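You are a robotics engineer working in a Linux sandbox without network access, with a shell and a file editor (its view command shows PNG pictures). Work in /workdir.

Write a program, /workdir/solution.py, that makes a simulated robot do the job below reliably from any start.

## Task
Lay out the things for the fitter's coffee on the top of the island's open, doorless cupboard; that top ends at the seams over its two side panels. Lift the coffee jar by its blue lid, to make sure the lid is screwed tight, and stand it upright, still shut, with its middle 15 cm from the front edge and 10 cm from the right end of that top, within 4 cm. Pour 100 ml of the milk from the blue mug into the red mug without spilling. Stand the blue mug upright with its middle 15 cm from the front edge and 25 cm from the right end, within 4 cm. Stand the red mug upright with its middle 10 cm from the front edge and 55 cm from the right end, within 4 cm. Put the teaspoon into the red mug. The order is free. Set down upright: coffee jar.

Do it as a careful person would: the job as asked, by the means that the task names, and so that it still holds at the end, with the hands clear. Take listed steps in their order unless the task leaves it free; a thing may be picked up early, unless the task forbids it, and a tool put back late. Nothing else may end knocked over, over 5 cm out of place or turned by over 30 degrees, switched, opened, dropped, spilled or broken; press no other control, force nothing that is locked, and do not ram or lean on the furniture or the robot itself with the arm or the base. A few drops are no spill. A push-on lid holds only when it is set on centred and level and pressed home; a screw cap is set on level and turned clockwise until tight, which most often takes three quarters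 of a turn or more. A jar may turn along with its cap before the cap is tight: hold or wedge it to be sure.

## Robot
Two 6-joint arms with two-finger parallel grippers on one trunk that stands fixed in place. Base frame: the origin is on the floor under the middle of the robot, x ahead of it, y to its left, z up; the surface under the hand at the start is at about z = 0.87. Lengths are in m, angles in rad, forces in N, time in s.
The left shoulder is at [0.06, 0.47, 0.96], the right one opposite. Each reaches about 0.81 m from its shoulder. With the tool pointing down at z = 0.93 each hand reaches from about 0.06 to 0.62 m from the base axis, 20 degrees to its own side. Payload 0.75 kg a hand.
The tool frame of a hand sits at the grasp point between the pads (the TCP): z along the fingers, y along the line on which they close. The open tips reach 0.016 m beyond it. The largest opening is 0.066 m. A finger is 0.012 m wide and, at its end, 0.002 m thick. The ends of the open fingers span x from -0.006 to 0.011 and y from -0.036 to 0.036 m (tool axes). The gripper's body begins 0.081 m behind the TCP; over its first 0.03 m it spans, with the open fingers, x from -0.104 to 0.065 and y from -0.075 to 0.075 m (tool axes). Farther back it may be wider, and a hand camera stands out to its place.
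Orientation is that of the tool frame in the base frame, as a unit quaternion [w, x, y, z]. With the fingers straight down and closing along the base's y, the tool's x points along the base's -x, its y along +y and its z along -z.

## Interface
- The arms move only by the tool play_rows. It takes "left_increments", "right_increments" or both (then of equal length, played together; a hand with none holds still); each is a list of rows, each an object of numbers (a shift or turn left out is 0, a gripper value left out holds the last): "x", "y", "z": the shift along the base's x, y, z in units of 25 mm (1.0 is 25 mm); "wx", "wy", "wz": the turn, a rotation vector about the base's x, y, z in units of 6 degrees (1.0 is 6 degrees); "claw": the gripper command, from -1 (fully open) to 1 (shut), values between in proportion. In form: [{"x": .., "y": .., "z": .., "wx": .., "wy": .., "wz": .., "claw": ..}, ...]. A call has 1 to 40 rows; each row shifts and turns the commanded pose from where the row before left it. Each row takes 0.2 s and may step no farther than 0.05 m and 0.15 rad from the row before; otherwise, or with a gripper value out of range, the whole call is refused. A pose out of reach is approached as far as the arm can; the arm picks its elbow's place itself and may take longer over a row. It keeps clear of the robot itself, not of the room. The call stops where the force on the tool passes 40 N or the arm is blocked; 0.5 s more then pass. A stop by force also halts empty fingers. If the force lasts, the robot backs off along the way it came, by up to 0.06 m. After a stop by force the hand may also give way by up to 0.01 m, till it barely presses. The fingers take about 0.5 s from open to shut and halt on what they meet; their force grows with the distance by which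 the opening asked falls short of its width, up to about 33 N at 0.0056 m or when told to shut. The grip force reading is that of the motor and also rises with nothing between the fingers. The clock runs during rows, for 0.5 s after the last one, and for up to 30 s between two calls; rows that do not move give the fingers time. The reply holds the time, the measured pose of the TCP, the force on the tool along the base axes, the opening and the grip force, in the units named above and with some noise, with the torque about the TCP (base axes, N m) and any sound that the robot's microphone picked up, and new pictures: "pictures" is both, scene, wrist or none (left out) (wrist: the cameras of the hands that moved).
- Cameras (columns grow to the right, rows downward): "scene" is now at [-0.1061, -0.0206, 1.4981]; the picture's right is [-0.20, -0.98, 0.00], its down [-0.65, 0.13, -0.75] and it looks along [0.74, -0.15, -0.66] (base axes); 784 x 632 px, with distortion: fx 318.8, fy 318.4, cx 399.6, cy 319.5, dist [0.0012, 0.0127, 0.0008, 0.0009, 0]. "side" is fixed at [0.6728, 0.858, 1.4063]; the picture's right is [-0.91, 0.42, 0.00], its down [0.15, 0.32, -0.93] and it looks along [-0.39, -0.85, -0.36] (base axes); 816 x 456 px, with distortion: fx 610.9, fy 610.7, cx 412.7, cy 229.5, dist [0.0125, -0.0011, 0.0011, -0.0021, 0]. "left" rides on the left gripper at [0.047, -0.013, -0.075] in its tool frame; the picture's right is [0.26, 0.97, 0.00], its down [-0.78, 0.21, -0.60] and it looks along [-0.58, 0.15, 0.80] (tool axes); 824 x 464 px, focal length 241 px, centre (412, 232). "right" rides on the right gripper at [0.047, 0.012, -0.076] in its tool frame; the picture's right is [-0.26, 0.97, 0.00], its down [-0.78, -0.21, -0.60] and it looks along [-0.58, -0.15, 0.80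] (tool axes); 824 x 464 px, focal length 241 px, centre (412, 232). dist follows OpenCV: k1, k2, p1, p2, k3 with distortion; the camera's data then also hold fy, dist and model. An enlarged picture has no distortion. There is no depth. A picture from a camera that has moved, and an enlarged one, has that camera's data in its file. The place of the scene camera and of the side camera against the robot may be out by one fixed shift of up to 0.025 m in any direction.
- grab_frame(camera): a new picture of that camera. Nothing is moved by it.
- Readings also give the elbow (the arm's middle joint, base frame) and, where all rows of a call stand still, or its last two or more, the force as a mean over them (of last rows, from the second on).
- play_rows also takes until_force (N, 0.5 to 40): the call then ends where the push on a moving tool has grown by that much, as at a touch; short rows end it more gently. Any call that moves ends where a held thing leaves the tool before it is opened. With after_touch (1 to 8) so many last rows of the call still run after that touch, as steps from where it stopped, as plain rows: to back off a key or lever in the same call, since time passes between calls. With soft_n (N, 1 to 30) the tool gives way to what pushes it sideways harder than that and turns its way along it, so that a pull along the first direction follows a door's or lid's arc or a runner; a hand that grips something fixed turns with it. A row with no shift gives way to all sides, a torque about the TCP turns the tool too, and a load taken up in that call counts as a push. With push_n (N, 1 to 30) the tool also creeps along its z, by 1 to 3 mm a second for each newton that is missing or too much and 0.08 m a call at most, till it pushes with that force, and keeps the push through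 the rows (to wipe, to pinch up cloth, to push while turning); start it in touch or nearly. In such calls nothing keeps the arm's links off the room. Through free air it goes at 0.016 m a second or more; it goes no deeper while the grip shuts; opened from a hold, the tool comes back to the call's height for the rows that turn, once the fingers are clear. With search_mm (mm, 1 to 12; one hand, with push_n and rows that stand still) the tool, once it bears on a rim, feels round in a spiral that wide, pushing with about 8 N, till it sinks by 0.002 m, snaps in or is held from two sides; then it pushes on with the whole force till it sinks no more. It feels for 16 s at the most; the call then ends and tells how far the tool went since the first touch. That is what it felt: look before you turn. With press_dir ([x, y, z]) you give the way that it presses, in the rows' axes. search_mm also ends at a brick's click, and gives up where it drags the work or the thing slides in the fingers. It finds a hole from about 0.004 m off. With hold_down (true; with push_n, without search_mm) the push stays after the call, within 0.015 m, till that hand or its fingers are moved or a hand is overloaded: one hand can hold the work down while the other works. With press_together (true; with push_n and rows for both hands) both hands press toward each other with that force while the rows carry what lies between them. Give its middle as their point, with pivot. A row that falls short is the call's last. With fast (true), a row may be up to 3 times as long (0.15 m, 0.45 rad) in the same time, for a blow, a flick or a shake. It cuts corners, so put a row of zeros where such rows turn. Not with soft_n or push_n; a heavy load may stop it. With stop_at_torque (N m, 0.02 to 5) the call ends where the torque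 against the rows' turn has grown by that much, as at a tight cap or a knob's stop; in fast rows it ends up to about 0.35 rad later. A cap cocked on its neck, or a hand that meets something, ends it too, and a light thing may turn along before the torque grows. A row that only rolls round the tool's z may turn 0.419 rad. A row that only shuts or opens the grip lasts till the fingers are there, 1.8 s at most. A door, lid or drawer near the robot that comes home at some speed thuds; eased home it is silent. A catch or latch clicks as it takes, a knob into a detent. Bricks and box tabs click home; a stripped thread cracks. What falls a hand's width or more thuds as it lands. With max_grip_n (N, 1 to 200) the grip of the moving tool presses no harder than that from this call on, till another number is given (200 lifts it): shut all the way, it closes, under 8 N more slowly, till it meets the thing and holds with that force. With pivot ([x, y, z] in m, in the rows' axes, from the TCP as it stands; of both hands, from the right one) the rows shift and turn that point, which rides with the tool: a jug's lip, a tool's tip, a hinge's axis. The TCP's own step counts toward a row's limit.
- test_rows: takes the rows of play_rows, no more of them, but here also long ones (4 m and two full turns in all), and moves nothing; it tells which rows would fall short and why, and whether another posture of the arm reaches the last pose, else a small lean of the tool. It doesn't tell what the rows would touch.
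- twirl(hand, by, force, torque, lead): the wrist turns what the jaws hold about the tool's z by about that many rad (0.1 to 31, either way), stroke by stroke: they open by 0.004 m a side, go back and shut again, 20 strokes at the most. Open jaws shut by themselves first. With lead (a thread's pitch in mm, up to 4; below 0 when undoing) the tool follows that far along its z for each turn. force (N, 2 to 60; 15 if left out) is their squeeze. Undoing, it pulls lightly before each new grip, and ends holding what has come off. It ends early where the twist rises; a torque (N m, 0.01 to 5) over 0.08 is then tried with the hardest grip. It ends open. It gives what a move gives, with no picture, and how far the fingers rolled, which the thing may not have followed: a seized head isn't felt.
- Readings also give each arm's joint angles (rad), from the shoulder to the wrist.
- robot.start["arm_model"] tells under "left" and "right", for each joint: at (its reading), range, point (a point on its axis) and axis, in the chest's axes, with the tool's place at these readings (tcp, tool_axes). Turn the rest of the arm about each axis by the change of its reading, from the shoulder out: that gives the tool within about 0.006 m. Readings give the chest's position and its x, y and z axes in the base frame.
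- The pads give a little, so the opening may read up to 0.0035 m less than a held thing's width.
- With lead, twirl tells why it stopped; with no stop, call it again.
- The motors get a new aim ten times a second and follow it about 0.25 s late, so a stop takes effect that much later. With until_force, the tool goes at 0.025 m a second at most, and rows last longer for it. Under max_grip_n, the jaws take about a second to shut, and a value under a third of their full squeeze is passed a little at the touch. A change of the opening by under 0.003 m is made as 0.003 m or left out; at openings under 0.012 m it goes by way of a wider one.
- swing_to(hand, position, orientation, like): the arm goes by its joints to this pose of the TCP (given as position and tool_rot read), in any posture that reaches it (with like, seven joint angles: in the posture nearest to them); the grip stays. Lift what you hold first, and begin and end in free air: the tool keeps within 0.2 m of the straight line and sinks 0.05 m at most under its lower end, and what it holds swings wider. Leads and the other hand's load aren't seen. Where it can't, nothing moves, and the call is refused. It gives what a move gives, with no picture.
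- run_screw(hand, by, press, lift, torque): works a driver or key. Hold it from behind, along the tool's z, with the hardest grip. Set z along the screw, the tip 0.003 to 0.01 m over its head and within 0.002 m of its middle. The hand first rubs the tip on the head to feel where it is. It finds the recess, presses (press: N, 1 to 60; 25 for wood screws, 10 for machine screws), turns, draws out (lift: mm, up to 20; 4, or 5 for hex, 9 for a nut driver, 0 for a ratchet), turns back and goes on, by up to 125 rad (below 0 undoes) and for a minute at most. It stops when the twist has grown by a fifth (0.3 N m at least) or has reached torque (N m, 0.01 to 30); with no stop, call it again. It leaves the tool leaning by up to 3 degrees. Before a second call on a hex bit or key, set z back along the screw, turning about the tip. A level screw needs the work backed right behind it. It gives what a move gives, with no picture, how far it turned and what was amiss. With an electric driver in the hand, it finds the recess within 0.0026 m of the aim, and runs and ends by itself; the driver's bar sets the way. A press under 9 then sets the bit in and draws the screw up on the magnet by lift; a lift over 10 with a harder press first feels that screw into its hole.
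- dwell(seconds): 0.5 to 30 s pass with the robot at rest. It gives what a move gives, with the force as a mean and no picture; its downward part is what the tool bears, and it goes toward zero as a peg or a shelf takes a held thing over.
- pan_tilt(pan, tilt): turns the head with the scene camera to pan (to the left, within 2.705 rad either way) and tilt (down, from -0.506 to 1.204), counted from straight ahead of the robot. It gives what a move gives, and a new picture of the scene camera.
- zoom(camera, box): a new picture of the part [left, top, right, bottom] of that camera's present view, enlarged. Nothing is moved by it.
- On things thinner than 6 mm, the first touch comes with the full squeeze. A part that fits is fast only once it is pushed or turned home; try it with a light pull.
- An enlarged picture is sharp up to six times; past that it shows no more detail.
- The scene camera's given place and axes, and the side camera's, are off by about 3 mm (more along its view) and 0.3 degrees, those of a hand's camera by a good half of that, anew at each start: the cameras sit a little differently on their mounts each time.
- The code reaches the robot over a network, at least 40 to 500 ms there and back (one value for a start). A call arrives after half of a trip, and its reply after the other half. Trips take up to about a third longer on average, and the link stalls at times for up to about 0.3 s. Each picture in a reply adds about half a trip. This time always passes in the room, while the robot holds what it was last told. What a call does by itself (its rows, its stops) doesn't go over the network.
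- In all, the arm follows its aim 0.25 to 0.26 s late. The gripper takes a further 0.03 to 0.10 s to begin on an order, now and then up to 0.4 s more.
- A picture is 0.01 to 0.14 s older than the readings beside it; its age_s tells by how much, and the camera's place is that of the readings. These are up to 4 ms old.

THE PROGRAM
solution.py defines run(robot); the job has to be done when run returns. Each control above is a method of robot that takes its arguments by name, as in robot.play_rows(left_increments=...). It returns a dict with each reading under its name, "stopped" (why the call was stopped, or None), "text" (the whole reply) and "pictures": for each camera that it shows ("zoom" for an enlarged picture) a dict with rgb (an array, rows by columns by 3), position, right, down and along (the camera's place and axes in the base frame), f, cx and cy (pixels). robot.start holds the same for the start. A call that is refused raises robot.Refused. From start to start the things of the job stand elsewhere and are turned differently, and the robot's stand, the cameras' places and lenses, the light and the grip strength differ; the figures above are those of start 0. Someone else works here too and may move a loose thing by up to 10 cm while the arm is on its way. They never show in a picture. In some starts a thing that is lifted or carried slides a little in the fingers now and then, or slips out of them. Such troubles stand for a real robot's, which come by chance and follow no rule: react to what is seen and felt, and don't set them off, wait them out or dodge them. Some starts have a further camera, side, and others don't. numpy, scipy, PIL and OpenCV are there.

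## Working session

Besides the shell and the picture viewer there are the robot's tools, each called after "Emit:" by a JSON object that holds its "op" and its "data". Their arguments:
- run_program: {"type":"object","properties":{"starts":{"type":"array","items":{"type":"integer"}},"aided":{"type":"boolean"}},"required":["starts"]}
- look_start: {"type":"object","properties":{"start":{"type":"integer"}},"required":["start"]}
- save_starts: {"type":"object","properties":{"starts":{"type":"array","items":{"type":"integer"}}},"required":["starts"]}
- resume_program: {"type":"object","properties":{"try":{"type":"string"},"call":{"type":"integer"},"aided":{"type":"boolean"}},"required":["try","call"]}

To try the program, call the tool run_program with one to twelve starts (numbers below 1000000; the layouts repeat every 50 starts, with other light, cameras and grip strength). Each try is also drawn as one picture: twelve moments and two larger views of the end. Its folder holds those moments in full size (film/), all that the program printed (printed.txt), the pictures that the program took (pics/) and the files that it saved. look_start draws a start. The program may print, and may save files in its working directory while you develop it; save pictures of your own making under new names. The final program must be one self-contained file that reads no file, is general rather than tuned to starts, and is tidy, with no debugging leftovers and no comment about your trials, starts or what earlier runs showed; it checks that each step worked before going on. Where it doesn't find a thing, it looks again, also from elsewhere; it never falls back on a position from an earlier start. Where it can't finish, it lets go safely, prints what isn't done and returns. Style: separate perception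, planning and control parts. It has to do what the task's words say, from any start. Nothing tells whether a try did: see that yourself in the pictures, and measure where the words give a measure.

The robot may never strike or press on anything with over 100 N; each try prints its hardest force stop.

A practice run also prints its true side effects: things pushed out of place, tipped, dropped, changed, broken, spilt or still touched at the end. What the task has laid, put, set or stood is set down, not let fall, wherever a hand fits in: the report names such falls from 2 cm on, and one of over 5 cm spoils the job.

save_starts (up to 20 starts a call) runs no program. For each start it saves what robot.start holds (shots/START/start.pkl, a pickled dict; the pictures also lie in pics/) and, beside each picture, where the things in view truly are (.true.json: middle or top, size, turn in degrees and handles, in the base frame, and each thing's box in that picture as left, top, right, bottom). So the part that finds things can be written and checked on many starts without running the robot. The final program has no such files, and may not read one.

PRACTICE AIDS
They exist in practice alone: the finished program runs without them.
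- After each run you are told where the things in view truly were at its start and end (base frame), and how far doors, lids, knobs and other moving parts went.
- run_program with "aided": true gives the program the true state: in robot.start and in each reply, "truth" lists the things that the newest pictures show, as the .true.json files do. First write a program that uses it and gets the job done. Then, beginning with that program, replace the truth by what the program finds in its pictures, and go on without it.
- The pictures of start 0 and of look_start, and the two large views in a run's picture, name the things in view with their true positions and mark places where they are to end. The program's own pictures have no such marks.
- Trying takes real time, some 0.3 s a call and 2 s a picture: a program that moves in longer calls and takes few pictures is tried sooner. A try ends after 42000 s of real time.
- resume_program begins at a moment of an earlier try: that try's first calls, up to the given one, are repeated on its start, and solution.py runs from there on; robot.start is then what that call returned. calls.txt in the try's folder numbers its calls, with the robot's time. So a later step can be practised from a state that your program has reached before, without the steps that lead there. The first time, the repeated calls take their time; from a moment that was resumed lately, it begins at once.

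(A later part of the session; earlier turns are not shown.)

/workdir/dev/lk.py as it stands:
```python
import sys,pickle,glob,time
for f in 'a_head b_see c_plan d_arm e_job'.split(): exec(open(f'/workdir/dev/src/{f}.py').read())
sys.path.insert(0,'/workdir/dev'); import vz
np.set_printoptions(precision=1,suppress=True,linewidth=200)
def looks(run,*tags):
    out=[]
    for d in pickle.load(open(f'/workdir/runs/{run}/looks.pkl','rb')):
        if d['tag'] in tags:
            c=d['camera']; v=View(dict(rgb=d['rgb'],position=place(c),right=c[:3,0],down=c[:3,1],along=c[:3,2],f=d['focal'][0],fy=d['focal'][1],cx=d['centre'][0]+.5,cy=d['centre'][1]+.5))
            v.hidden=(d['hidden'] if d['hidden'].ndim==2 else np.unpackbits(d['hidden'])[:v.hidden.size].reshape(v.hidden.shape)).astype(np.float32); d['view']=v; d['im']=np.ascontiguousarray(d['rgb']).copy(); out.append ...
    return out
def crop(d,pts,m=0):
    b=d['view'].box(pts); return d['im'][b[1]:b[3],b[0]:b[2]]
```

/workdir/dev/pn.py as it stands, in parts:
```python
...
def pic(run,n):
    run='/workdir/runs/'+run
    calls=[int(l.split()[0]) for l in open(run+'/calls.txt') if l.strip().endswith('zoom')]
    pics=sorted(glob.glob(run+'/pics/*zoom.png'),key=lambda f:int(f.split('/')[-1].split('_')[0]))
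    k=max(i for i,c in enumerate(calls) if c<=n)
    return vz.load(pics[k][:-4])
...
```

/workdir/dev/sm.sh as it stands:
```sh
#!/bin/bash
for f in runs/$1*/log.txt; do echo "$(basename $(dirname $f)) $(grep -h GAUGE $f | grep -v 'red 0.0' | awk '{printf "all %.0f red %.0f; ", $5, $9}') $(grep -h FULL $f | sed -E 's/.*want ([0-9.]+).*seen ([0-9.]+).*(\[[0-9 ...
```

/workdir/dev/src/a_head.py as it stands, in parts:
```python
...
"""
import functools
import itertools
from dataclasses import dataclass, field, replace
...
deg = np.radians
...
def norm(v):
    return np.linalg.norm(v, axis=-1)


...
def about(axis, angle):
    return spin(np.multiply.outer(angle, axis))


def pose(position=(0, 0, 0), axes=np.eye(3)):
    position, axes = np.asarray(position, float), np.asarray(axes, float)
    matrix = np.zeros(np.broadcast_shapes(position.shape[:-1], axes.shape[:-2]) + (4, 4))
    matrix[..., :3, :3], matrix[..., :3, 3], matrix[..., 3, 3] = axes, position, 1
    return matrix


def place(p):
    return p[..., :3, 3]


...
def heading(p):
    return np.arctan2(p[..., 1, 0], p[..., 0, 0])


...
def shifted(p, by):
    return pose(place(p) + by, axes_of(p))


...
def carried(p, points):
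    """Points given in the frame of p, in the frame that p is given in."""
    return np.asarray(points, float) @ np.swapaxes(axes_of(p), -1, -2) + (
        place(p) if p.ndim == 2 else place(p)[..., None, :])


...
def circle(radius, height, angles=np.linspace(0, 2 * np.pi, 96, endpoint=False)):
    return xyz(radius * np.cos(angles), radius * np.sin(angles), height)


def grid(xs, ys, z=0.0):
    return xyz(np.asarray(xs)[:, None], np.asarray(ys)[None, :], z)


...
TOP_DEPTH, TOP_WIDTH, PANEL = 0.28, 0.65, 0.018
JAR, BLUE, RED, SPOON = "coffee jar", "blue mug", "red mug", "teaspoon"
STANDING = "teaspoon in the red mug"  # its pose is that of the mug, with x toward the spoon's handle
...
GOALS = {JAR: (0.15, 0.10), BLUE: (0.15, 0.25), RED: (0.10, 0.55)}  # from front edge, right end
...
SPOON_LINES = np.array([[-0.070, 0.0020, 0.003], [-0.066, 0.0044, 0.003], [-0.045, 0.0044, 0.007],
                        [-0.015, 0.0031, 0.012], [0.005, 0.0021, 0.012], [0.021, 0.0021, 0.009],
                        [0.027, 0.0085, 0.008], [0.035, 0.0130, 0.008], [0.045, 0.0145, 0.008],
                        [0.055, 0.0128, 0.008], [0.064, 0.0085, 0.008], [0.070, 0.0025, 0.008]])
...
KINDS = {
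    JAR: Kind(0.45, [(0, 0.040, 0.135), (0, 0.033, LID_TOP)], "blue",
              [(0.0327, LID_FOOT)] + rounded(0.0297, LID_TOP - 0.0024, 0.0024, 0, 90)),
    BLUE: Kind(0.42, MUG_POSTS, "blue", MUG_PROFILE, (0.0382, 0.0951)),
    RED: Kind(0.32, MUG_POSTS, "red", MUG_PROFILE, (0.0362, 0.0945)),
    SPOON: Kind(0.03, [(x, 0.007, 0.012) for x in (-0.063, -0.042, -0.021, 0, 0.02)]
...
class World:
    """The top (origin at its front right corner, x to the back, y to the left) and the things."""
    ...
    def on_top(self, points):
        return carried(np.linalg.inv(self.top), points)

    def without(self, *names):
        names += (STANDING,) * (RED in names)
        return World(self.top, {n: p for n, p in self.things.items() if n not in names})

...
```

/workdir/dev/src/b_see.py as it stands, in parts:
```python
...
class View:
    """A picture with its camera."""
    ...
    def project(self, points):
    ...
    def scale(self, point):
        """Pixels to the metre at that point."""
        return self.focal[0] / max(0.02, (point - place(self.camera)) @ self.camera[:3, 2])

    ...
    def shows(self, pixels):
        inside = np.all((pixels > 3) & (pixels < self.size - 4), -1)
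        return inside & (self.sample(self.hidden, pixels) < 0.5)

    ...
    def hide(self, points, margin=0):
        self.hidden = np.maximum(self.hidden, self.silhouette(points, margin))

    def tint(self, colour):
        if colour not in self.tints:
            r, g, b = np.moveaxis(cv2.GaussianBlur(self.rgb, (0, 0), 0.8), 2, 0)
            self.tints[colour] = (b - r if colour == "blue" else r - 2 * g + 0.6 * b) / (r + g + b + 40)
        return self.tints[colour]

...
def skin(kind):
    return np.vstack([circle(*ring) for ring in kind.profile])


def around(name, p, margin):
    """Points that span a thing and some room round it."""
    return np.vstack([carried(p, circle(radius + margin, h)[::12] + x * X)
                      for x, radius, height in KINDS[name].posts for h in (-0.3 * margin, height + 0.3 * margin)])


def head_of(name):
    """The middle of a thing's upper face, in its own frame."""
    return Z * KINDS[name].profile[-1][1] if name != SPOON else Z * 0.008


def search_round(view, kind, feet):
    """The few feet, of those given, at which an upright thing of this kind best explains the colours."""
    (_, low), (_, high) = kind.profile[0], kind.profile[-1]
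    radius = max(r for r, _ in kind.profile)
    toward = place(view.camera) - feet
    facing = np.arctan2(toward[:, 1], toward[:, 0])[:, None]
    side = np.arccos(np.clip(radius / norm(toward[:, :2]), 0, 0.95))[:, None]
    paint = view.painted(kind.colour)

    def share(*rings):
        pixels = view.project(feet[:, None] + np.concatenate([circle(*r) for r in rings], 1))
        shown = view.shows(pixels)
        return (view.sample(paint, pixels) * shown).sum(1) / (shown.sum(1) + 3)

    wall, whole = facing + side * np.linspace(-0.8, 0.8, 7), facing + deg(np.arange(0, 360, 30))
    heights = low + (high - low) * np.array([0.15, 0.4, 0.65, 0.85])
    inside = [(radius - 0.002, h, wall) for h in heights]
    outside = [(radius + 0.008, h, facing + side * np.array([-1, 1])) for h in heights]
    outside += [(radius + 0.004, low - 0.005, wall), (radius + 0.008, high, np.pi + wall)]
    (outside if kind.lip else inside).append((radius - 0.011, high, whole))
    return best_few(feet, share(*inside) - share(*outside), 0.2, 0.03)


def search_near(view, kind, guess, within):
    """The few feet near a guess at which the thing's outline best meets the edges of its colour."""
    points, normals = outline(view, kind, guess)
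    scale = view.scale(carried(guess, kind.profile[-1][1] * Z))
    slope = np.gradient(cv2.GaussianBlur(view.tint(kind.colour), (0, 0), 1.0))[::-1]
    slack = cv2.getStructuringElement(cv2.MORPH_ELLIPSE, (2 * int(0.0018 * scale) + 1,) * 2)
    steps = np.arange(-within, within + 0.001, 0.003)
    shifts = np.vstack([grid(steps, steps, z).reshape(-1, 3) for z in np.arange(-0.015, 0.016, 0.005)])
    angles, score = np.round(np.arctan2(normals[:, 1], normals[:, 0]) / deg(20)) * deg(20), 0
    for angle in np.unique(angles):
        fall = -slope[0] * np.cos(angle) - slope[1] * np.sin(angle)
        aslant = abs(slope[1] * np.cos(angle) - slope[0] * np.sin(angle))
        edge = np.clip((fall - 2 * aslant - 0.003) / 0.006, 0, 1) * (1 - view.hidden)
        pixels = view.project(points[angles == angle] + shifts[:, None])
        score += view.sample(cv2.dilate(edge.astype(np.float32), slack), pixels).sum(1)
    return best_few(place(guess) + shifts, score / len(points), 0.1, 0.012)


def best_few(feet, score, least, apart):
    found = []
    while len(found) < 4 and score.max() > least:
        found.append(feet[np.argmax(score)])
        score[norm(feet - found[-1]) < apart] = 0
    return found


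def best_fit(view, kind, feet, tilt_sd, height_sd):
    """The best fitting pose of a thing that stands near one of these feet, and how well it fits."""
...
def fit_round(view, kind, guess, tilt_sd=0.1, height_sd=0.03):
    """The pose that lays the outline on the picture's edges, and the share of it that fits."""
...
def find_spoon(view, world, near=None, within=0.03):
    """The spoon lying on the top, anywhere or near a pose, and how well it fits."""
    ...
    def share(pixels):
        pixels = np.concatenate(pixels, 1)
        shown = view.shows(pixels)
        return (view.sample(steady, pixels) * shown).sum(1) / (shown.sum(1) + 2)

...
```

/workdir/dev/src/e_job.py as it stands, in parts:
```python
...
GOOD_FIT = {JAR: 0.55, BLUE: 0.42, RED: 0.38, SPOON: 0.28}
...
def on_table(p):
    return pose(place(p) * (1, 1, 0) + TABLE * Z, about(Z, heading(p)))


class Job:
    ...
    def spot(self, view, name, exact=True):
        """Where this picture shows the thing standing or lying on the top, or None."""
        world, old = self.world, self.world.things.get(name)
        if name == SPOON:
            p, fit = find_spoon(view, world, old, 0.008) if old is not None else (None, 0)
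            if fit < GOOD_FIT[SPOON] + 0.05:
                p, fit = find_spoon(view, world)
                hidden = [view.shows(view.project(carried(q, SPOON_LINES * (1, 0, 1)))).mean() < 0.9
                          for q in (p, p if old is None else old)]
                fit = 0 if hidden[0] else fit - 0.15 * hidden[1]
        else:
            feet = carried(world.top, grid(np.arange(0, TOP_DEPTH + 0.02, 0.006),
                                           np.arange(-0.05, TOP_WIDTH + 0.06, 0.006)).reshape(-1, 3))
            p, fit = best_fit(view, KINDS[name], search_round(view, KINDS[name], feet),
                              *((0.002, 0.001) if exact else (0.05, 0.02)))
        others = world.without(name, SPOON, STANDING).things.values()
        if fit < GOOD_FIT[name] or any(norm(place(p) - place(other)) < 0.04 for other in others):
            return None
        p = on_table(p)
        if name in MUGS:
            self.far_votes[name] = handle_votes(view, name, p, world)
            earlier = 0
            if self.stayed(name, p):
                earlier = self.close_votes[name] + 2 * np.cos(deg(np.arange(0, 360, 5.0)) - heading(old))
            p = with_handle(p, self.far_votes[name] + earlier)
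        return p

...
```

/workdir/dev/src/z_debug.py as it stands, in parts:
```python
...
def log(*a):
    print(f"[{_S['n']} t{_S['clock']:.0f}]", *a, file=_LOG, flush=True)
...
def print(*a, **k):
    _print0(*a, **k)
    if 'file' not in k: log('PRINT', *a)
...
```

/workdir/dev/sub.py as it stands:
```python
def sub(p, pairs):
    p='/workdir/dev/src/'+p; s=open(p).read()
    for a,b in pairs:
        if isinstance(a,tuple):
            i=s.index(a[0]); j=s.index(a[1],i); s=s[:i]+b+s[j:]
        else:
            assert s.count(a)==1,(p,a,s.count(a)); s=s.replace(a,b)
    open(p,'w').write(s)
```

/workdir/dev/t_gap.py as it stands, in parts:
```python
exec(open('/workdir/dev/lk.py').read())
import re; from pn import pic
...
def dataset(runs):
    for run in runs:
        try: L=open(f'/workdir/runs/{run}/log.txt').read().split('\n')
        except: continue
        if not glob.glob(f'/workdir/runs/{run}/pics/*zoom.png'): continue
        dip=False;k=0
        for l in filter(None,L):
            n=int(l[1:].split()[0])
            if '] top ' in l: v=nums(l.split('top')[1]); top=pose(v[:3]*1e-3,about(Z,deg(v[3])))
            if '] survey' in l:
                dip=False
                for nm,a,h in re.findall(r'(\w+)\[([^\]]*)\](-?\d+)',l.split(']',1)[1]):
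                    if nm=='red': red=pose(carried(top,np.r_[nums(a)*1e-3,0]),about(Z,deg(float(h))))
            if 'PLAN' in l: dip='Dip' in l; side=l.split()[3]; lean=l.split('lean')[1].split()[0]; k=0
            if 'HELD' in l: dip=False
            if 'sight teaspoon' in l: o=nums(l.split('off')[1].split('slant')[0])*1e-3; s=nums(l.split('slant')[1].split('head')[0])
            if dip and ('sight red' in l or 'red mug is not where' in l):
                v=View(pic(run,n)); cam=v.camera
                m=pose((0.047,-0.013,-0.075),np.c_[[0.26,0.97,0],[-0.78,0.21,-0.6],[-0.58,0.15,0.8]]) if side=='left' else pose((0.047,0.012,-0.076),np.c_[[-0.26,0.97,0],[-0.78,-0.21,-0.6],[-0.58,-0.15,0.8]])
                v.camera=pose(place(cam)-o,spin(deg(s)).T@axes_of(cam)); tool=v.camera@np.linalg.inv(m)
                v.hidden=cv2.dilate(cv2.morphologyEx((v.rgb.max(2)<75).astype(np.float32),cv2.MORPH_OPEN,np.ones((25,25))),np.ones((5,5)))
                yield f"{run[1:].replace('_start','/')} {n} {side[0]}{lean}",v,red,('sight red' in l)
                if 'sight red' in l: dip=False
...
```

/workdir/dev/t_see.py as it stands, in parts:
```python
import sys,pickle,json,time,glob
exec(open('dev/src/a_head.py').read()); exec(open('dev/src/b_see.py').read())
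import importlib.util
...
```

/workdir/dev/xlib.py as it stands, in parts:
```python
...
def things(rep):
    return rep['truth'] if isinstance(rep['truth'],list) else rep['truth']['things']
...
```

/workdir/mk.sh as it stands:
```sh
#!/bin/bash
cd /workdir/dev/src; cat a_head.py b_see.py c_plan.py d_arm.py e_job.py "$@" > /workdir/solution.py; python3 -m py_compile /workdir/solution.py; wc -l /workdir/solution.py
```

```bash
cd /workdir; dev/sm.sh 039; grep -B14 -A12 "can't be found" runs/039_start215/log.txt | cut -c1-170; grep -B6 -A4 "slipped out" runs/039_start168/log.txt | cut -c1-170
```

```text
039_start168 all 139 red 100;  want 77.4 seen 78.6 true [78, 0] HELD 0.46  standing 0.50 1.00  force 1 plans 10
039_start202 all 160 red 103;  want 72.6 seen 72.3 true [73, 0] HELD 0.46  standing 0.53 1.00  force 0 plans 7
039_start205 all 163 red 100;  want 72.0 seen 72.0 true [71, 0] HELD 0.64  standing 0.60 1.00  force 0 plans 8
039_start207 all 142 red 100;  want 76.6 seen 76.7 true [77, 0] HELD 0.58  standing 0.60 1.00  force 0 plans 6
039_start212 all 138 red 104;  want 77.5 seen 78.2 true [79, 0] HELD 0.32  standing 0.40 1.00  force 1 plans 6
039_start215 all 163 red 100;  want 72.1 seen 73.2 true [72, 0] HELD 0.43  standing 0.60 1.00  force 0 plans 8
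039_start219 all 142 red 101;  want 76.7 seen 78.8 true [78, 0] HELD 0.51  standing 1.00 1.00  force 1 plans 7
039_start222 all 136 red 98;  want 78.1 seen 77.9 true [77, 0] HELD 0.56  standing 0.60 1.00  force 0 plans 8
039_start223 all 143 red 100;  want 76.3 seen 75.6 true [76, 0] HELD 0.44  standing 0.60 1.00  force 0 plans 7
039_start224 all 153 red 100;  want 74.3 seen 74.1 true [74, 0] HELD 0.53  standing 0.60 1.00  force 0 plans 7
039_start226 all 137 red 105;  want 77.8 seen 78.1 true [79, 0] HELD 0.55  standing 0.58 1.00  force 0 plans 7
039_start230 all 160 red 98;  want 72.7 seen 72.9 true [71, 0] HELD 0.33  standing 0.53 1.00  force 0 plans 7
[37 t47]  hold 0.98 w 64.8 moved [-0.2 -0.3 -0. ] [-0.7  0.6  0.1]
[39 t48]  locate True 0.67 off [-7.7 24.9 -0.4] slant [-1.2  0.5  0. ] tilt 0.8
[44 t53]  touch exp 9.3 went 9.1 calls 4
[49 t62] survey blue[179 563]-50 red[185 380]155 teaspoon[ 43 232]-81 coffee[143  99]0
[49 t62] PLAN left red mug Put lean 20 az 82 end [ 88.  540.5]
[52 t70]  sight red 0.85 off [-10.9  20.5   2. ] slant [ 0.5 -1.4  0. ] head 155
[55 t74]  sight red 0.77 off [-11.2  20.1   2.2] slant [ 0.5 -1.4 -0. ] head 155
[58 t78]  shut w 5.3 shift [ 0.5  0.3 -0.3]
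[60 t80]  hold 0.67 w 4.7 moved [-1.4 -1.6  2. ] [-1.  -5.6  0.4]
[62 t84]  hold 0.67 w 4.7 moved [-0.1 -0.  -0.1] [-0.1 -0.   0. ]
[64 t84]  locate True 0.65 off [-8.7 21.1 -0.7] slant [-0.  -1.8 -0. ] tilt 0.9
[68 t90]  touch exp 8.9 went 7.6 calls 3
[82 t115] survey blue[179 564]-45 teaspoon[ 42 232]-81 coffee[143  99]0 red[ 91 544]80
[95 t142] survey teaspoon[ 43 232]-81 coffee[143  99]0 red[ 91 543]80
[95 t142] PRINT While pouring the milk: the blue mug can't be found.
[95 t142] RECOVER [(None, False, 0.0657), (None, False, 0.066)] fit 0.36
[105 t159] survey teaspoon[ 43 232]-81 coffee[143  99]-0 red[ 91 543]80 blue[180 564]-45
[105 t159] PLAN left blue mug Put lean 0 az 115 end [ 75. 370.]
[108 t164]  sight blue 0.91 off [-11.   22.8   0.9] slant [ 0.2 -0.2  0. ] head -45
[112 t169]  sight blue 0.97 off [-12.1  22.4   1.5] slant [ 0.6 -0.9  0. ] head -45
[116 t174]  shut w 4.7 shift [-0.6 -1.6  1.3]
[118 t176]  hold 0.82 w 3.7 moved [-1.5  0.2 18.5] [-2.3  1.6 -0.1]
[120 t181]  hold 0.90 w 3.7 moved [-0.4  0.2  6.1] [ 0.1  1.3 -0.1]
[122 t181]  locate True 0.87 off [-9.5 20.4 -2. ] slant [ 0.3 -1.3  0. ] tilt 1.5
[126 t186]  touch exp 7.1 went 3.9 calls 3
[131 t196] survey teaspoon[ 43 231]-81 coffee[143  99]-0 red[ 91 544]80 blue[ 73 376]-30
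[131 t196] PLAN right blue mug Put lean 10 az -126 end [139.3 258.2]
[18 t33]    lid in tool [-4.6  0.2 12.6]
[20 t34]  sight coffee 1.00 off [10.3 13.6 -0.1] slant [-0.7 -0.3  0. ] head 0
[20 t34]    lid in tool [ 0.6 -0.2  8.1]
[21 t37]  shut w 64.5 shift [0.4 0.4 0.2]
[23 t38]  hold 1.00 w 64.5 moved [-0.1 -0.2 -1. ] [-0.4  0.1  0.3]
[24 t42] STOPPED stopped in row 10 (right hand): the held thing left the tool; the commanded pose [[0.269, 0.509, 1.157], [0.464, -0.151, 1.061]]
[24 t42] PRINT While lifting the jar and standing it in its place: the coffee jar slipped out of the fingers.
[24 t42] RECOVER [(None, False, 0.066), ('coffee jar', True, 0.0)] fit 1.00
[27 t48]   move right [ -1.1  -0.4 -11.9]
[29 t53] survey blue[172 607]-150 red[169 445]0 teaspoon[ 19 364]-79 coffee[164 241]0
[29 t53] PLAN right coffee jar Put lean 20 az -135 end [144. 100.]
--
[229 t406]   move left [-0.3 -0.2  2.3] [-0.7  2.3 -3.3] [-0.5  1.3 -2.7] [-1.1 -0.3 -2. ] [-1.5  1.1 -1.7]
[233 t410]  touch exp 10.4 went 8.4 calls 3
[234 t412]  shut w 7.9 shift [-0.7 -2.1 -0.8]
[235 t414]  hold 0.65 w 7.9 moved [0. 0. 0.] [0. 0. 0.]
[235 t414]   path z [ 16  48  84 127 178 236 301 251 201] tilt [ 0 13 26 38 51 63 73 74 74]
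[236 t416] STOPPED stopped in row 8 (left hand): the held thing left the tool; the commanded pose i [[0.407, 0.065, 0.973], [0.268, -0.507, 1.168]]
[236 t416] PRINT While putting the spoon into the red mug: the teaspoon slipped out of the fingers.
[236 t416] RECOVER [('teaspoon', True, 0.0), (None, False, 0.0655)] fit 0.65
[241 t427] survey coffee[144 100]0 red[103 537]105 blue[150 256]-95 teaspoon[116 401]-5
[241 t427] PLAN left teaspoon Dip lean 15 az 180 end [270.  74.]
[244 t436]  sight teaspoon 0.63 off [11.  -0.3 -0.1] slant [ 1.8 -3.2 -0. ] head -3
[248 t443]  sight teaspoon 0.63 off [ 9.   0.2 -0.1] slant [ 1.8 -3.2 -0. ] head -3
[253 t450]  touch exp 7.3 went 5.1 calls 3
[254 t451]  shut w 7.8 shift [-0.3  0.1 -0.3]
[255 t453] STOPPED stopped in row 5 (left hand): the held thing left the tool; the commanded pose i [[0.374, 0.046, 0.906], [0.268, -0.507, 1.168]]
[255 t453] PRINT While putting the spoon into the red mug: the teaspoon slipped out of the fingers.
[255 t453] RECOVER [('teaspoon', True, 0.0), (None, False, 0.0655)] fit 0.63
[260 t465] survey coffee[144 100]0 red[104 537]105 blue[150 256]-95 teaspoon[113 389]-13
[260 t465] PLAN left teaspoon Dip lean 15 az 180 end [270.  74.]
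[263 t473]  sight teaspoon 0.64 off [11.4  0.5 -0.1] slant [ 1.8 -3.2 -0. ] head -11
```

```bash
cd /workdir; sed -n 83,100p runs/039_start215/calls.txt | cut -c1-150; ls runs/039_start215/pics | head -80 | tr '\n' ' '; cat dev/pn.py
```

```text
83 116.2 s zoom
84 118.9 s pan_tilt
85 119.0 s zoom
86 120.5 s pan_tilt
87 120.6 s zoom
88 122.0 s pan_tilt
89 122.1 s zoom
90 127.3 s play_rows
91 127.3 s zoom
92 132.3 s play_rows
93 137.2 s play_rows
94 137.3 s zoom
95 142.1 s play_rows
96 142.4 s zoom
97 145.0 s pan_tilt
98 145.1 s zoom
99 146.7 s pan_tilt
100 146.9 s zoom
000_left.json 000_left.png 000_right.json 000_right.png 000_scene.json 000_scene.png 000_side.json 000_side.png 004_scene.json 004_scene.png 005_zoom.json 005_zoom.png 006_zoom.json 006_zoom.png 009_zoom.json 009_zoom.png 010_zoom.json 010_zoom.png 017_zoom.json 017_zoom.png 023_zoom.json 023_zoom.png 027_zoom.json 027_zoom.png 030_zoom.json 030_zoom.png 034_zoom.json 034_zoom.png 037_zoom.json 037_zoom.png 040_zoom.json 040_zoom.png 041_zoom.json 041_zoom.png 043_zoom.json 043_zoom.png 046_zoom.json 046_zoom.png 058_zoom.json 058_zoom.png 061_zoom.json 061_zoom.png 062_zoom.json 062_zoom.png 065_zoom.json 065_zoom.png 071_zoom.json 071_zoom.png 074_zoom.json 074_zoom.png 075_zoom.json 075_zoom.png 076_zoom.json 076_zoom.png 087_zoom.json 087_zoom.png 088_scene.json 088_scene.png 089_zoom.json 089_zoom.png 090_scene.json 090_scene.png 091_zoom.json 091_zoom.png 092_scene.json 092_scene.png 093_zoom.json 093_zoom.png 095_zoom.json 095_zoom.png 098_zoom.json 098_zoom.png 099_scene.json 099_scene.png 100_zoom.json 100_zoom.png 101_scene.json 101_scene.png 102_zoom.json 102_zoom.png import glob,sys
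sys.path.insert(0,'/workdir/dev'); import vz
def pic(run,n):
    run='/workdir/runs/'+run
    calls=[int(l.split()[0]) for l in open(run+'/calls.txt') if l.strip().endswith('zoom')]
    pics=sorted(glob.glob(run+'/pics/*zoom.png'),key=lambda f:int(f.split('/')[-1].split('_')[0]))
    k=max(i for i,c in enumerate(calls) if c<=n)
    return vz.load(pics[k][:-4])
if __name__=='__main__':
    vz.grid([pic(a.split(':')[0].replace('/','_start'),int(a.split(':')[1]))['rgb'] for a in sys.argv[2:]],int(sys.argv[1]),'/tmp/a.png',330)
```

```bash
cd /workdir; python3 dev/pn.py 2 039/215:83 039/215:85 039/215:91 039/215:94 039/215:102 039/215:78
```

```text
(no output)
```

View /tmp/a.png

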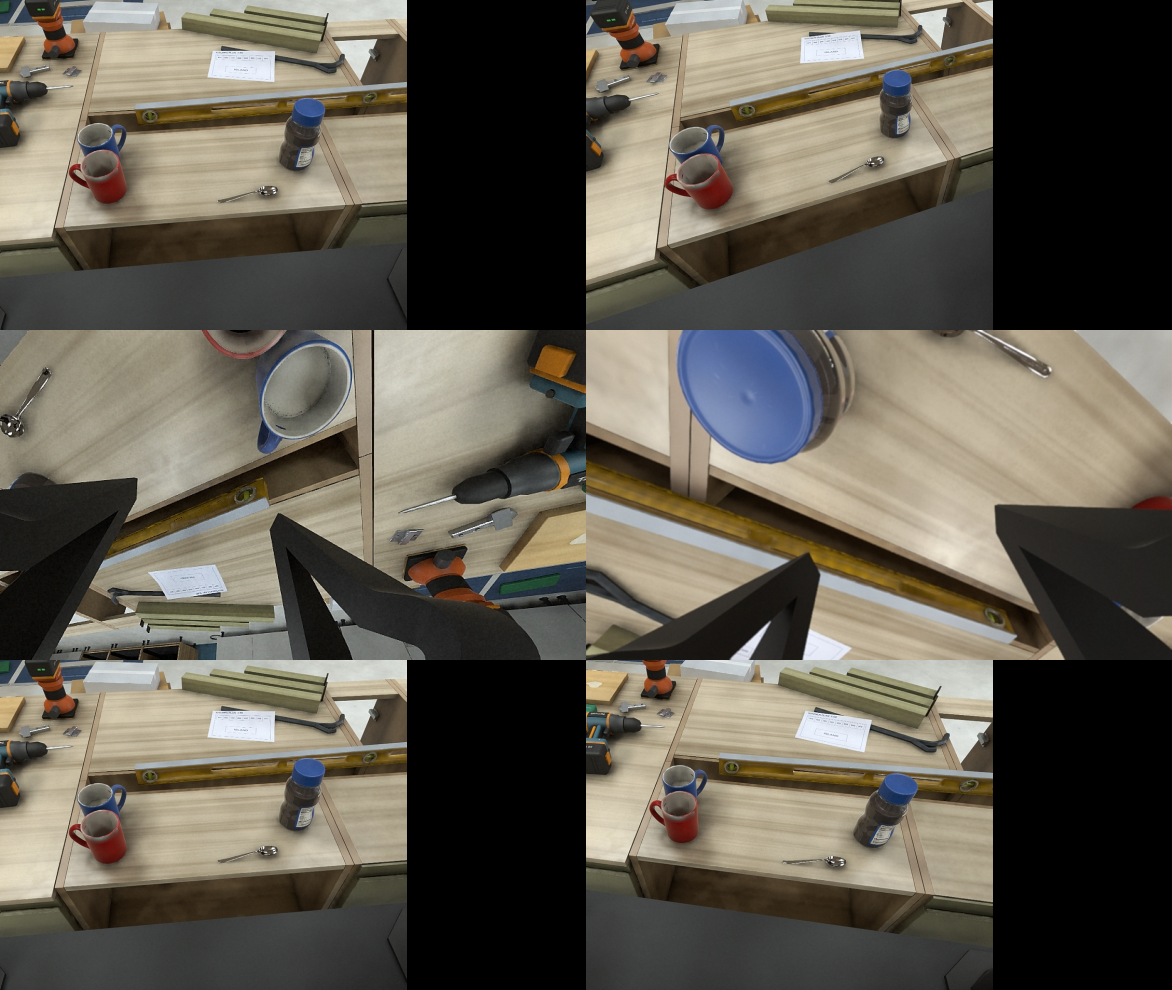

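```bash
cd /workdir; head -3 runs/039_start215/log.txt; cat > /tmp/v.py <<'EOF'
exec(open('/workdir/dev/lk.py').read())
from pn import pic
np.set_printoptions(precision=3)
l=open('/workdir/runs/039_start215/log.txt').readline().replace('[',' ').replace(']',' ').split()
i=l.index('top'); top=pose(np.array(l[i+1:i+4],float)/1e3,about(Z,deg(float(l[i+4])))); dz=float(l[-1])/1e3
w=World(top,{RED:top@pose((.091,.543,0),about(Z,deg(80))),BLUE:top@pose((.179,.564,0)),JAR:top@pose((.143,.099,0))})
feet = carried(top, grid(np.arange(0, TOP_DEPTH + 0.02, 0.006),np.arange(-0.05, TOP_WIDTH + 0.06, 0.006)).reshape(-1, 3))
_bf=best_few
def best_few(feet,score,least,apart):
    k=np.argmin(norm(feet-place(w.things[BLUE]))); near=norm(feet-place(w.things[BLUE]))<0.035
    print('    score max',round(score.max(),2),w.on_top(feet[np.argmax(score)])[:2],'near',round(score[near].max(),2),w.on_top(feet[near][np.argmax(score[near])])[:2]); return _bf(feet,score,least,apart)
for n in (83,85,87,89,91,102):
    v=View(pic('039_start215',n)); hand=n==91
    if not hand: v.camera=shifted(v.camera,-dz*Z)
    sd=(0.05,0.02) if hand else (0.002,0.001)
    for mask in (0,1):
        if mask:
            r=w.things[RED] if not hand else shifted(w.things[RED],(-0.011,0.022,0))
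            v.hide(carried(r,skin(KINDS[RED])),0.003*v.scale(place(r)))
        f=search_round(v,KINDS[BLUE],feet); p,fit=best_fit(v,KINDS[BLUE],f,*sd)
        q,fq=fit_round(v,KINDS[BLUE],w.things[BLUE],*sd)
        print(n,mask,len(f),p is not None and w.on_top(place(p)),round(fit,2),'| old',w.on_top(place(q)),round(fq,2))
EOF
python3 /tmp/v.py
```

```text
[4 t11] top [ 268. -374.  870.] 0.0 dz 5.4
[5 t11] survey coffee[178 202]-0 blue[179 563]-50 red[185 380]155 teaspoon[ 43 232]-81
[5 t11] PLAN right coffee jar Put lean 9 az 60 end [144. 100.]
    score max 0.82 [0.282 0.028] near 0.31 [0.192 0.568]
83 0 4 [0.294 0.025 0.   ] 0.25 | old [ 0.18   0.564 -0.   ] 0.53
    score max 0.82 [0.282 0.028] near 0.6 [0.186 0.568]
83 1 4 [ 0.18   0.564 -0.   ] 0.67 | old [ 0.18   0.564 -0.   ] 0.67
    score max 0.83 [0.282 0.034] near 0.33 [0.192 0.568]
85 0 4 [0.29  0.034 0.   ] 0.22 | old [ 0.179  0.564 -0.   ] 0.56
    score max 0.83 [0.282 0.034] near 0.67 [0.186 0.568]
85 1 4 [ 0.179  0.564 -0.   ] 0.7 | old [ 0.179  0.564 -0.   ] 0.7
    score max 0.84 [0.288 0.022] near 0.27 [0.192 0.568]
87 0 4 [0.295 0.013 0.   ] 0.19 | old [ 0.18   0.563 -0.   ] 0.54
    score max 0.84 [0.288 0.022] near 0.6 [0.186 0.568]
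87 1 4 [ 0.181  0.563 -0.   ] 0.69 | old [ 0.18   0.563 -0.   ] 0.7
    score max 0.81 [0.282 0.028] near 0.29 [0.192 0.568]
89 0 4 [0.294 0.025 0.   ] 0.25 | old [0.18  0.564 0.   ] 0.52
    score max 0.81 [0.282 0.028] near 0.59 [0.186 0.568]
89 1 4 [ 0.18   0.564 -0.   ] 0.67 | old [0.18  0.564 0.   ] 0.68
    score max 0.33 [0.144 0.652] near 0.16 [0.18 0.58]
91 0 3 [ 0.252  0.557 -0.006] 0.13 | old [0.176 0.582 0.005] 0.82
    score max 0.33 [0.144 0.652] near 0.16 [0.18 0.58]
91 1 3 [ 0.252  0.557 -0.006] 0.13 | old [0.176 0.582 0.005] 0.85
    score max 0.82 [0.282 0.028] near 0.3 [0.192 0.568]
102 0 4 [0.294 0.025 0.   ] 0.23 | old [ 0.18   0.564 -0.   ] 0.55
    score max 0.82 [0.282 0.028] near 0.6 [0.186 0.568]
102 1 4 [ 0.18   0.564 -0.   ] 0.68 | old [ 0.18   0.564 -0.   ] 0.68
```

```bash
cd /workdir; cat > /tmp/ed.py <<'EOF'
exec(open('/workdir/dev/sub.py').read())
sub('a_head.py',[('import functools\n','import copy\nimport functools\n')])
sub('b_see.py',[('''    def tint(self, colour):''','''    def behind(self, things):
        """The same picture with the bodies of these things left out."""
        view = copy.copy(self)
        for name, p in things.items():
            _, radius, height = KINDS[name].posts[0]
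            view.hide(carried(p, circle(radius + 0.003, [[0], [max(height, head_of(name)[2])]])))
        return view

    def tint(self, colour):'''),
('''def search_round(view, kind, feet):''','''def search_round(view, kind, feet, count=4):'''),
('share(*inside) - share(*outside), 0.2, 0.03)','share(*inside) - share(*outside), count, 0.03)'),
('score / len(points), 0.1, 0.012)','score / len(points), 4, 0.012)'),
('''def best_few(feet, score, least, apart):
    found = []
    while len(found) < 4 and score.max() > least:''','''def best_few(feet, score, count, apart):
    found = []
    while len(found) < count and score.max() > 0.1:''')])
sub('e_job.py',[(('        world, old = self.world, self.world.things.get(name)\n','        p = on_table(p)\n'),
'''        world, old = self.world, self.world.things.get(name)
        others = world.without(name, SPOON, STANDING).things
        if name == SPOON:
            p, fit = find_spoon(view, world, old, 0.008) if old is not None else (None, 0)
            if fit < GOOD_FIT[SPOON] + 0.05:
                p, fit = find_spoon(view, world)
                hidden = [view.shows(view.project(carried(q, SPOON_LINES * (1, 0, 1)))).mean() < 0.9
                          for q in (p, p if old is None else old)]
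                fit = 0 if hidden[0] else fit - 0.15 * hidden[1]
        else:
            kind, leeway = KINDS[name], (0.002, 0.001) if exact else (0.05, 0.02)
            feet = carried(world.top, grid(np.arange(0, TOP_DEPTH + 0.02, 0.006),
                                           np.arange(-0.05, TOP_WIDTH + 0.06, 0.006)).reshape(-1, 3))
            p, fit = best_fit(view, kind, search_round(view, kind, feet), *leeway)
            if fit < GOOD_FIT[name]:  # it may stand partly behind another thing
                rest = view.behind(others)
                p, fit = best_fit(rest, kind, search_round(rest, kind, feet, 12), *leeway)
                fit -= 0.06
        if fit < GOOD_FIT[name] or any(norm(place(p) - place(other)) < 0.04 for other in others.values()):
            return None
''')])
EOF
python3 /tmp/ed.py; cat > /tmp/v.py <<'EOF'
exec(open('/workdir/dev/lk.py').read())
from pn import pic
import re
np.set_printoptions(precision=3)
def setup(run):
    L=open(f'/workdir/runs/{run}/log.txt').read().split('\n')
    l=L[0].replace('[',' ').replace(']',' ').split()
    i=l.index('top'); top=pose(np.array(l[i+1:i+4],float)/1e3,about(Z,deg(float(l[i+4])))); dz=float(l[-1])/1e3
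    S=[]
    for s in L:
        if ' survey ' in s:
            th={dict(coffee=JAR,blue=BLUE,red=RED,teaspoon=SPOON)[n]:top@pose((int(a)/1e3,int(b)/1e3,0),about(Z,deg(float(h)))) for n,a,b,h in re.findall(r'(\w+)\[ *(-?\d+) +(-?\d+)\](-?\d+)',s)}
            S.append((int(s[1:].split()[0]),th))
    return top,dz,S
def job(w):
    j=Job.__new__(Job); j.world=w; j.far_votes={}; j.close_votes={BLUE:0,RED:0}; return j
if __name__=='__main__':
  top,dz,S=setup('039_start215'); th=dict(S)[82]
  for n in (83,85,87,89,91,102):
    v=View(pic('039_start215',n)); hand=n==91
    if not hand: v.camera=shifted(v.camera,-dz*Z)
    j=job(World(top,dict(th)).without(BLUE)); t=time.time(); p=j.spot(v,BLUE,not hand)
    print(n,p is not None and (j.world.on_top(place(p)),np.degrees(heading(p)).round()),round(time.time()-t,1))
EOF
python3 /tmp/v.py
```

```text
83 (array([0.18 , 0.564, 0.   ]), np.float64(-50.0)) 0.2
85 (array([0.179, 0.564, 0.   ]), np.float64(-50.0)) 0.2
87 (array([0.181, 0.563, 0.   ]), np.float64(-50.0)) 0.2
89 (array([0.18 , 0.564, 0.   ]), np.float64(-50.0)) 0.2
91 (array([0.176, 0.582, 0.   ]), np.float64(-45.0)) 0.3
102 (array([0.18 , 0.564, 0.   ]), np.float64(-50.0)) 0.2
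```

```bash
cd /workdir; cat > /tmp/v2.py <<'EOF'
src=open('/tmp/v.py').read().split("if __name__")[0]; exec(src)
_bf=best_fit; F=[]
def best_fit(*a):
    r=_bf(*a); F.append(r[1]); return r
res={n:[] for n in GOALS}
for f in sorted(glob.glob('/workdir/runs/03[89]*/log.txt')):
    run=f.split('/')[-2]; top,dz,S=setup(run)
    for n,th in S[::3]:
        try: v0=pic(run,n)
        except Exception as e: continue
        if v0['position'][2]<1.4: continue
        for name in GOALS:
            if name not in th: continue
            v=View(v0); v.camera=shifted(v.camera,-dz*Z); v.hide(around(name,th[name],0.004))
            j=job(World(top,dict(th))); F.clear(); p=j.spot(v,name)
            res[name].append((round(F[-1],2),round(F[0],2),run,n,p is not None))
for name in res: print(name,len(res[name]),sorted(res[name])[::-1][:4], sum(r[-1] for r in res[name]))
EOF
python3 /tmp/v2.py
```

```text
coffee jar 92 [(np.float64(0.29), np.float64(0.39), '039_start230', 74, False), (np.float64(0.27), np.float64(0.36), '039_start226', 223, False), (np.float64(0.26), np.float64(0.42), '039_start212', 91, False), (np.float64(0.26), np.float64(0.34), '038_start161', 74, False)] 0
blue mug 92 [(0.0, np.float64(0.31), '039_start224', 5, False), (0.0, np.float64(0.3), '039_start226', 5, False), (0.0, np.float64(0.26), '039_start205', 94, False), (0.0, np.float64(0.26), '038_start175', 217, False)] 0
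red mug 92 [(0.0, 0.0, '039_start230', 210, False), (0.0, 0.0, '039_start230', 141, False), (0.0, 0.0, '039_start230', 74, False), (0.0, 0.0, '039_start230', 5, False)] 0
```

```bash
cd /workdir; cat > /tmp/ed.py <<'EOF'
exec(open('/workdir/dev/sub.py').read())
sub('e_job.py',[('''                fit -= 0.06
''','')])
EOF
python3 /tmp/ed.py; ./mk.sh z_debug.py; cp -r dev/src dev/src_bak_ctx10c
```

```text
2332 /workdir/solution.py
```

Emit:
{"op": "run_program", "data": {"starts": [215,265,271,277], "aided": true}}

```text
start 215: the program ran to its end; ended at 287 s after 182 calls; force stops 0; side effects: none; picture: runs/040_start215/film.png
truly, at the start (base frame, m): coffee jar middle [0.438, -0.148, 0.951], turned 30.0 degrees; island open cupboard top top [0.4, -0.025, 0.87], turned -90.0 degrees; mug middle [0.449, 0.2, 0.917], turned -48.0 degrees; mug middle [0.428, 0.037, 0.917], turned 156.0 degrees; teaspoon middle [0.304, -0.118, 0.877], turned -83.0 degrees; lid middle [0.438, -0.148, 1.023], turned 30.0 degrees
truly, at the end (base frame, m): coffee jar middle [0.404, -0.251, 0.951], turned 14.0 degrees; island open cupboard top top [0.4, -0.025, 0.87], turned -90.0 degrees; mug middle [0.418, -0.1, 0.917], turned -13.0 degrees; mug middle [0.358, 0.206, 0.917], turned 55.0 degrees; teaspoon middle [0.367, 0.192, 0.939], turned 163.0 degrees; lid middle [0.404, -0.251, 1.023], turned 14.0 degrees; tool battery middle [0.536, 0.498, 0.908], turned -86.0 degrees; battery two release catch middle [0.542, 0.441, 0.908], turned to -0.0 degrees (shut 0.0, open 12.0); last cleat screw middle [0.57, 0.69, 0.926], slid to 0.0 (shut 0.0, open 0.018); long spirit level middle [0.599, -0.461, 0.898], turned 92.0 degrees
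truly, parts that move: battery two release catch turns from 0 (shut) to 12 (open) degrees: -0 at the start, -0 to -0 on the way, -0 at the end; last cleat screw slides from 0 (shut) to 18 (open) mm: 0 at the start, 0 to 0 on the way, 0 at the end; cordless drill trigger slides from 0 (shut) to 9 (open) mm: -0 at the start, -0 to -0 on the way, -0 at the end; cordless drill chuck turns from 0 (shut) to 360 (open) degrees: -0 at the start, -0 to -0 on the way, -0 at the end
The coffee things are laid out.

start 265: the program ran to its end; ended at 437 s after 265 calls; force stops 0; side effects: none; picture: runs/040_start265/film.png
truly, at the start (base frame, m): coffee jar middle [0.438, -0.148, 0.951], turned 30.0 degrees; island open cupboard top top [0.4, -0.025, 0.87], turned -90.0 degrees; mug middle [0.449, 0.2, 0.917], turned -48.0 degrees; mug middle [0.428, 0.037, 0.917], turned 156.0 degrees; teaspoon middle [0.304, -0.118, 0.877], turned -83.0 degrees; lid middle [0.438, -0.148, 1.023], turned 30.0 degrees
truly, at the end (base frame, m): coffee jar middle [0.401, -0.253, 0.951], turned 10.0 degrees; island open cupboard top top [0.4, -0.025, 0.87], turned -90.0 degrees; mug middle [0.411, -0.104, 0.917], turned -13.0 degrees; mug middle [0.355, 0.208, 0.917], turned 66.0 degrees; teaspoon middle [0.347, 0.173, 0.939], turned 90.0 degrees; lid middle [0.401, -0.253, 1.023], turned 10.0 degrees; tool battery middle [0.536, 0.498, 0.908], turned -86.0 degrees; battery two release catch middle [0.542, 0.441, 0.908], turned to -0.0 degrees (shut 0.0, open 12.0); long spirit level middle [0.599, -0.461, 0.898], turned 92.0 degrees; last cleat screw middle [0.57, 0.69, 0.926], slid to 0.0 (shut 0.0, open 0.018)
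truly, parts that move: battery two release catch turns from 0 (shut) to 12 (open) degrees: -0 at the start, -0 to -0 on the way, -0 at the end; last cleat screw slides from 0 (shut) to 18 (open) mm: 0 at the start, 0 to 0 on the way, 0 at the end; cordless drill trigger slides from 0 (shut) to 9 (open) mm: -0 at the start, -0 to -0 on the way, -0 at the end; cordless drill chuck turns from 0 (shut) to 360 (open) degrees: -0 at the start, -0 to -0 on the way, -0 at the end
While putting the spoon into the red mug: the teaspoon is not where it was seen.
The coffee things are laid out.

start 271: the program ran to its end; ended at 408 s after 230 calls; force stops 0; side effects: none; picture: runs/040_start271/film.png
truly, at the start (base frame, m): coffee jar middle [0.492, -0.079, 0.951], turned -174.0 degrees; island open cupboard top top [0.4, -0.075, 0.87], turned -90.0 degrees; mug middle [0.323, 0.203, 0.917], turned 76.0 degrees; mug middle [0.358, 0.014, 0.917], turned -147.0 degrees; teaspoon middle [0.336, -0.156, 0.877], turned -24.0 degrees; lid middle [0.492, -0.079, 1.023], turned -174.0 degrees; tool battery middle [0.536, 0.448, 0.908], turned -86.0 degrees; battery two release catch middle [0.542, 0.391, 0.908], turned to -0.0 degrees (shut 0.0, open 12.0)
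truly, at the end (base frame, m): coffee jar middle [0.402, -0.299, 0.951], turned 169.0 degrees; island open cupboard top top [0.4, -0.075, 0.87], turned -90.0 degrees; mug middle [0.403, -0.164, 0.917], turned -104.0 degrees; mug middle [0.351, 0.153, 0.917], turned 155.0 degrees; teaspoon middle [0.383, 0.133, 0.939], turned 150.0 degrees; lid middle [0.402, -0.299, 1.023], turned 169.0 degrees; tool battery middle [0.536, 0.448, 0.908], turned -86.0 degrees; battery two release catch middle [0.542, 0.391, 0.908], turned to -0.0 degrees (shut 0.0, open 12.0); long spirit level middle [0.599, -0.512, 0.898], turned 92.0 degrees
truly, parts that move: battery two release catch turns from 0 (shut) to 12 (open) degrees: -0 at the start, -0 to -0 on the way, -0 at the end; cordless drill trigger slides from 0 (shut) to 9 (open) mm: -0 at the start, -0 to -0 on the way, -0 at the end; cordless drill chuck turns from 0 (shut) to 360 (open) degrees: -0 at the start, -0 to -0 on the way, -0 at the end; cordless drill direction switch slides from 0 (shut) to 14 (open) mm: 0 at the start, 0 to 0 on the way, 0 at the end
The coffee things are laid out.

start 277: the program ran to its end; ended at 444 s after 223 calls; force stops 0; side effects: none; picture: runs/040_start277/film.png
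truly, at the start (base frame, m): coffee jar middle [0.479, -0.098, 0.951], turned -88.0 degrees; island open cupboard top top [0.4, -0.075, 0.87], turned -90.0 degrees; mug middle [0.344, 0.188, 0.917], turned -64.0 degrees; mug middle [0.374, 0.024, 0.917], turned -178.0 degrees; teaspoon middle [0.33, -0.169, 0.877], turned 108.0 degrees; lid middle [0.479, -0.098, 1.023], turned -88.0 degrees
truly, at the end (base frame, m): coffee jar middle [0.405, -0.305, 0.951], turned -102.0 degrees; island open cupboard top top [0.4, -0.075, 0.87], turned -90.0 degrees; mug middle [0.406, -0.166, 0.917], turned -93.0 degrees; mug middle [0.349, 0.153, 0.917], turned 151.0 degrees; teaspoon middle [0.384, 0.136, 0.941], turned 159.0 degrees; lid middle [0.405, -0.305, 1.023], turned -102.0 degrees; tool battery middle [0.536, 0.448, 0.908], turned -86.0 degrees; battery two release catch middle [0.542, 0.391, 0.908], turned to -0.0 degrees (shut 0.0, open 12.0); last cleat screw middle [0.57, 0.64, 0.926], slid to 0.0 (shut 0.0, open 0.018); long spirit level middle [0.599, -0.512, 0.898], turned 92.0 degrees
truly, parts that move: battery two release catch turns from 0 (shut) to 12 (open) degrees: -0 at the start, -0 to -0 on the way, -0 at the end; last cleat screw slides from 0 (shut) to 18 (open) mm: 0 at the start, 0 to 0 on the way, 0 at the end; cordless drill trigger slides from 0 (shut) to 9 (open) mm: -0 at the start, -0 to -0 on the way, -0 at the end; cordless drill chuck turns from 0 (shut) to 360 (open) degrees: -0 at the start, -0 to -0 on the way, -0 at the end
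The coffee things are laid out.
```

```bash
cd /workdir; dev/sm.sh 040; diff -r dev/src dev/src_bak_ctx10c && echo same; ./mk.sh; echo "--- suspicious words"; grep -n -i -E "truth|debug|pickle|open\(|start [0-9]|trial|TODO|log\(f|earlier run|import " solution.py; echo "--- long lines"; awk 'length>120' solution.py | wc -l; python3 - <<'EOF'
import ast,re,collections
s=open('/workdir/solution.py').read(); t=ast.parse(s)
defs=[n.name for n in ast.walk(t) if isinstance(n,(ast.FunctionDef,ast.ClassDef))]
defs+=[x.id for n in t.body if isinstance(n,ast.Assign) for tg in n.targets for x in ast.walk(tg) if isinstance(x,ast.Name)]
c=collections.Counter(re.findall(r'\w+',s))
print('unused:',[d for d in defs if c[d]<2 and d not in('run','__init__')])
EOF
tail -5 solution.py; wc -l solution.py; md5sum solution.py
```

```text
040_start215 all 161 red 101;  want 72.4 seen 72.9 true [73, 0] HELD 0.60  standing 0.60 1.00  force 0 plans 5
040_start265 all 136 red 100;  want 78.0 seen 78.5 true [78, 0] HELD 0.33  standing 0.40 1.00  force 0 plans 9
040_start271 all 151 red 100;  want 74.7 seen 74.6 true [74, 0] HELD 0.57  standing 0.55 1.00  force 0 plans 7
040_start277 all 156 red 100;  want 73.5 seen 73.2 true [72, 0] HELD 0.36  standing 0.59 1.00  force 1 plans 7
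same
2214 /workdir/solution.py
--- suspicious words
10:import copy
11:import functools
12:import itertools
13:from dataclasses import dataclass, field, replace
15:import cv2
16:import numpy as np
17:from scipy import ndimage, optimize, spatial
18:from scipy.spatial.transform import Rotation
392:        rise = ndimage.gaussian_filter1d(np.log(flat.sum(2) + 30), 0.8, axis=0, order=1)
--- long lines
0
unused: []
    except (Trouble, robot.Refused, ValueError) as trouble:
        print(f"Giving up: {trouble}.")
        job.make_safe()
    undone = [words for words, done, _ in job.steps() if job.world is None or not done()]
    print("Not done: " + "; ".join(undone) + "." if undone else "The coffee things are laid out.")
2214 solution.py
89556824461024196325c4c9cdc09b86  solution.py
```

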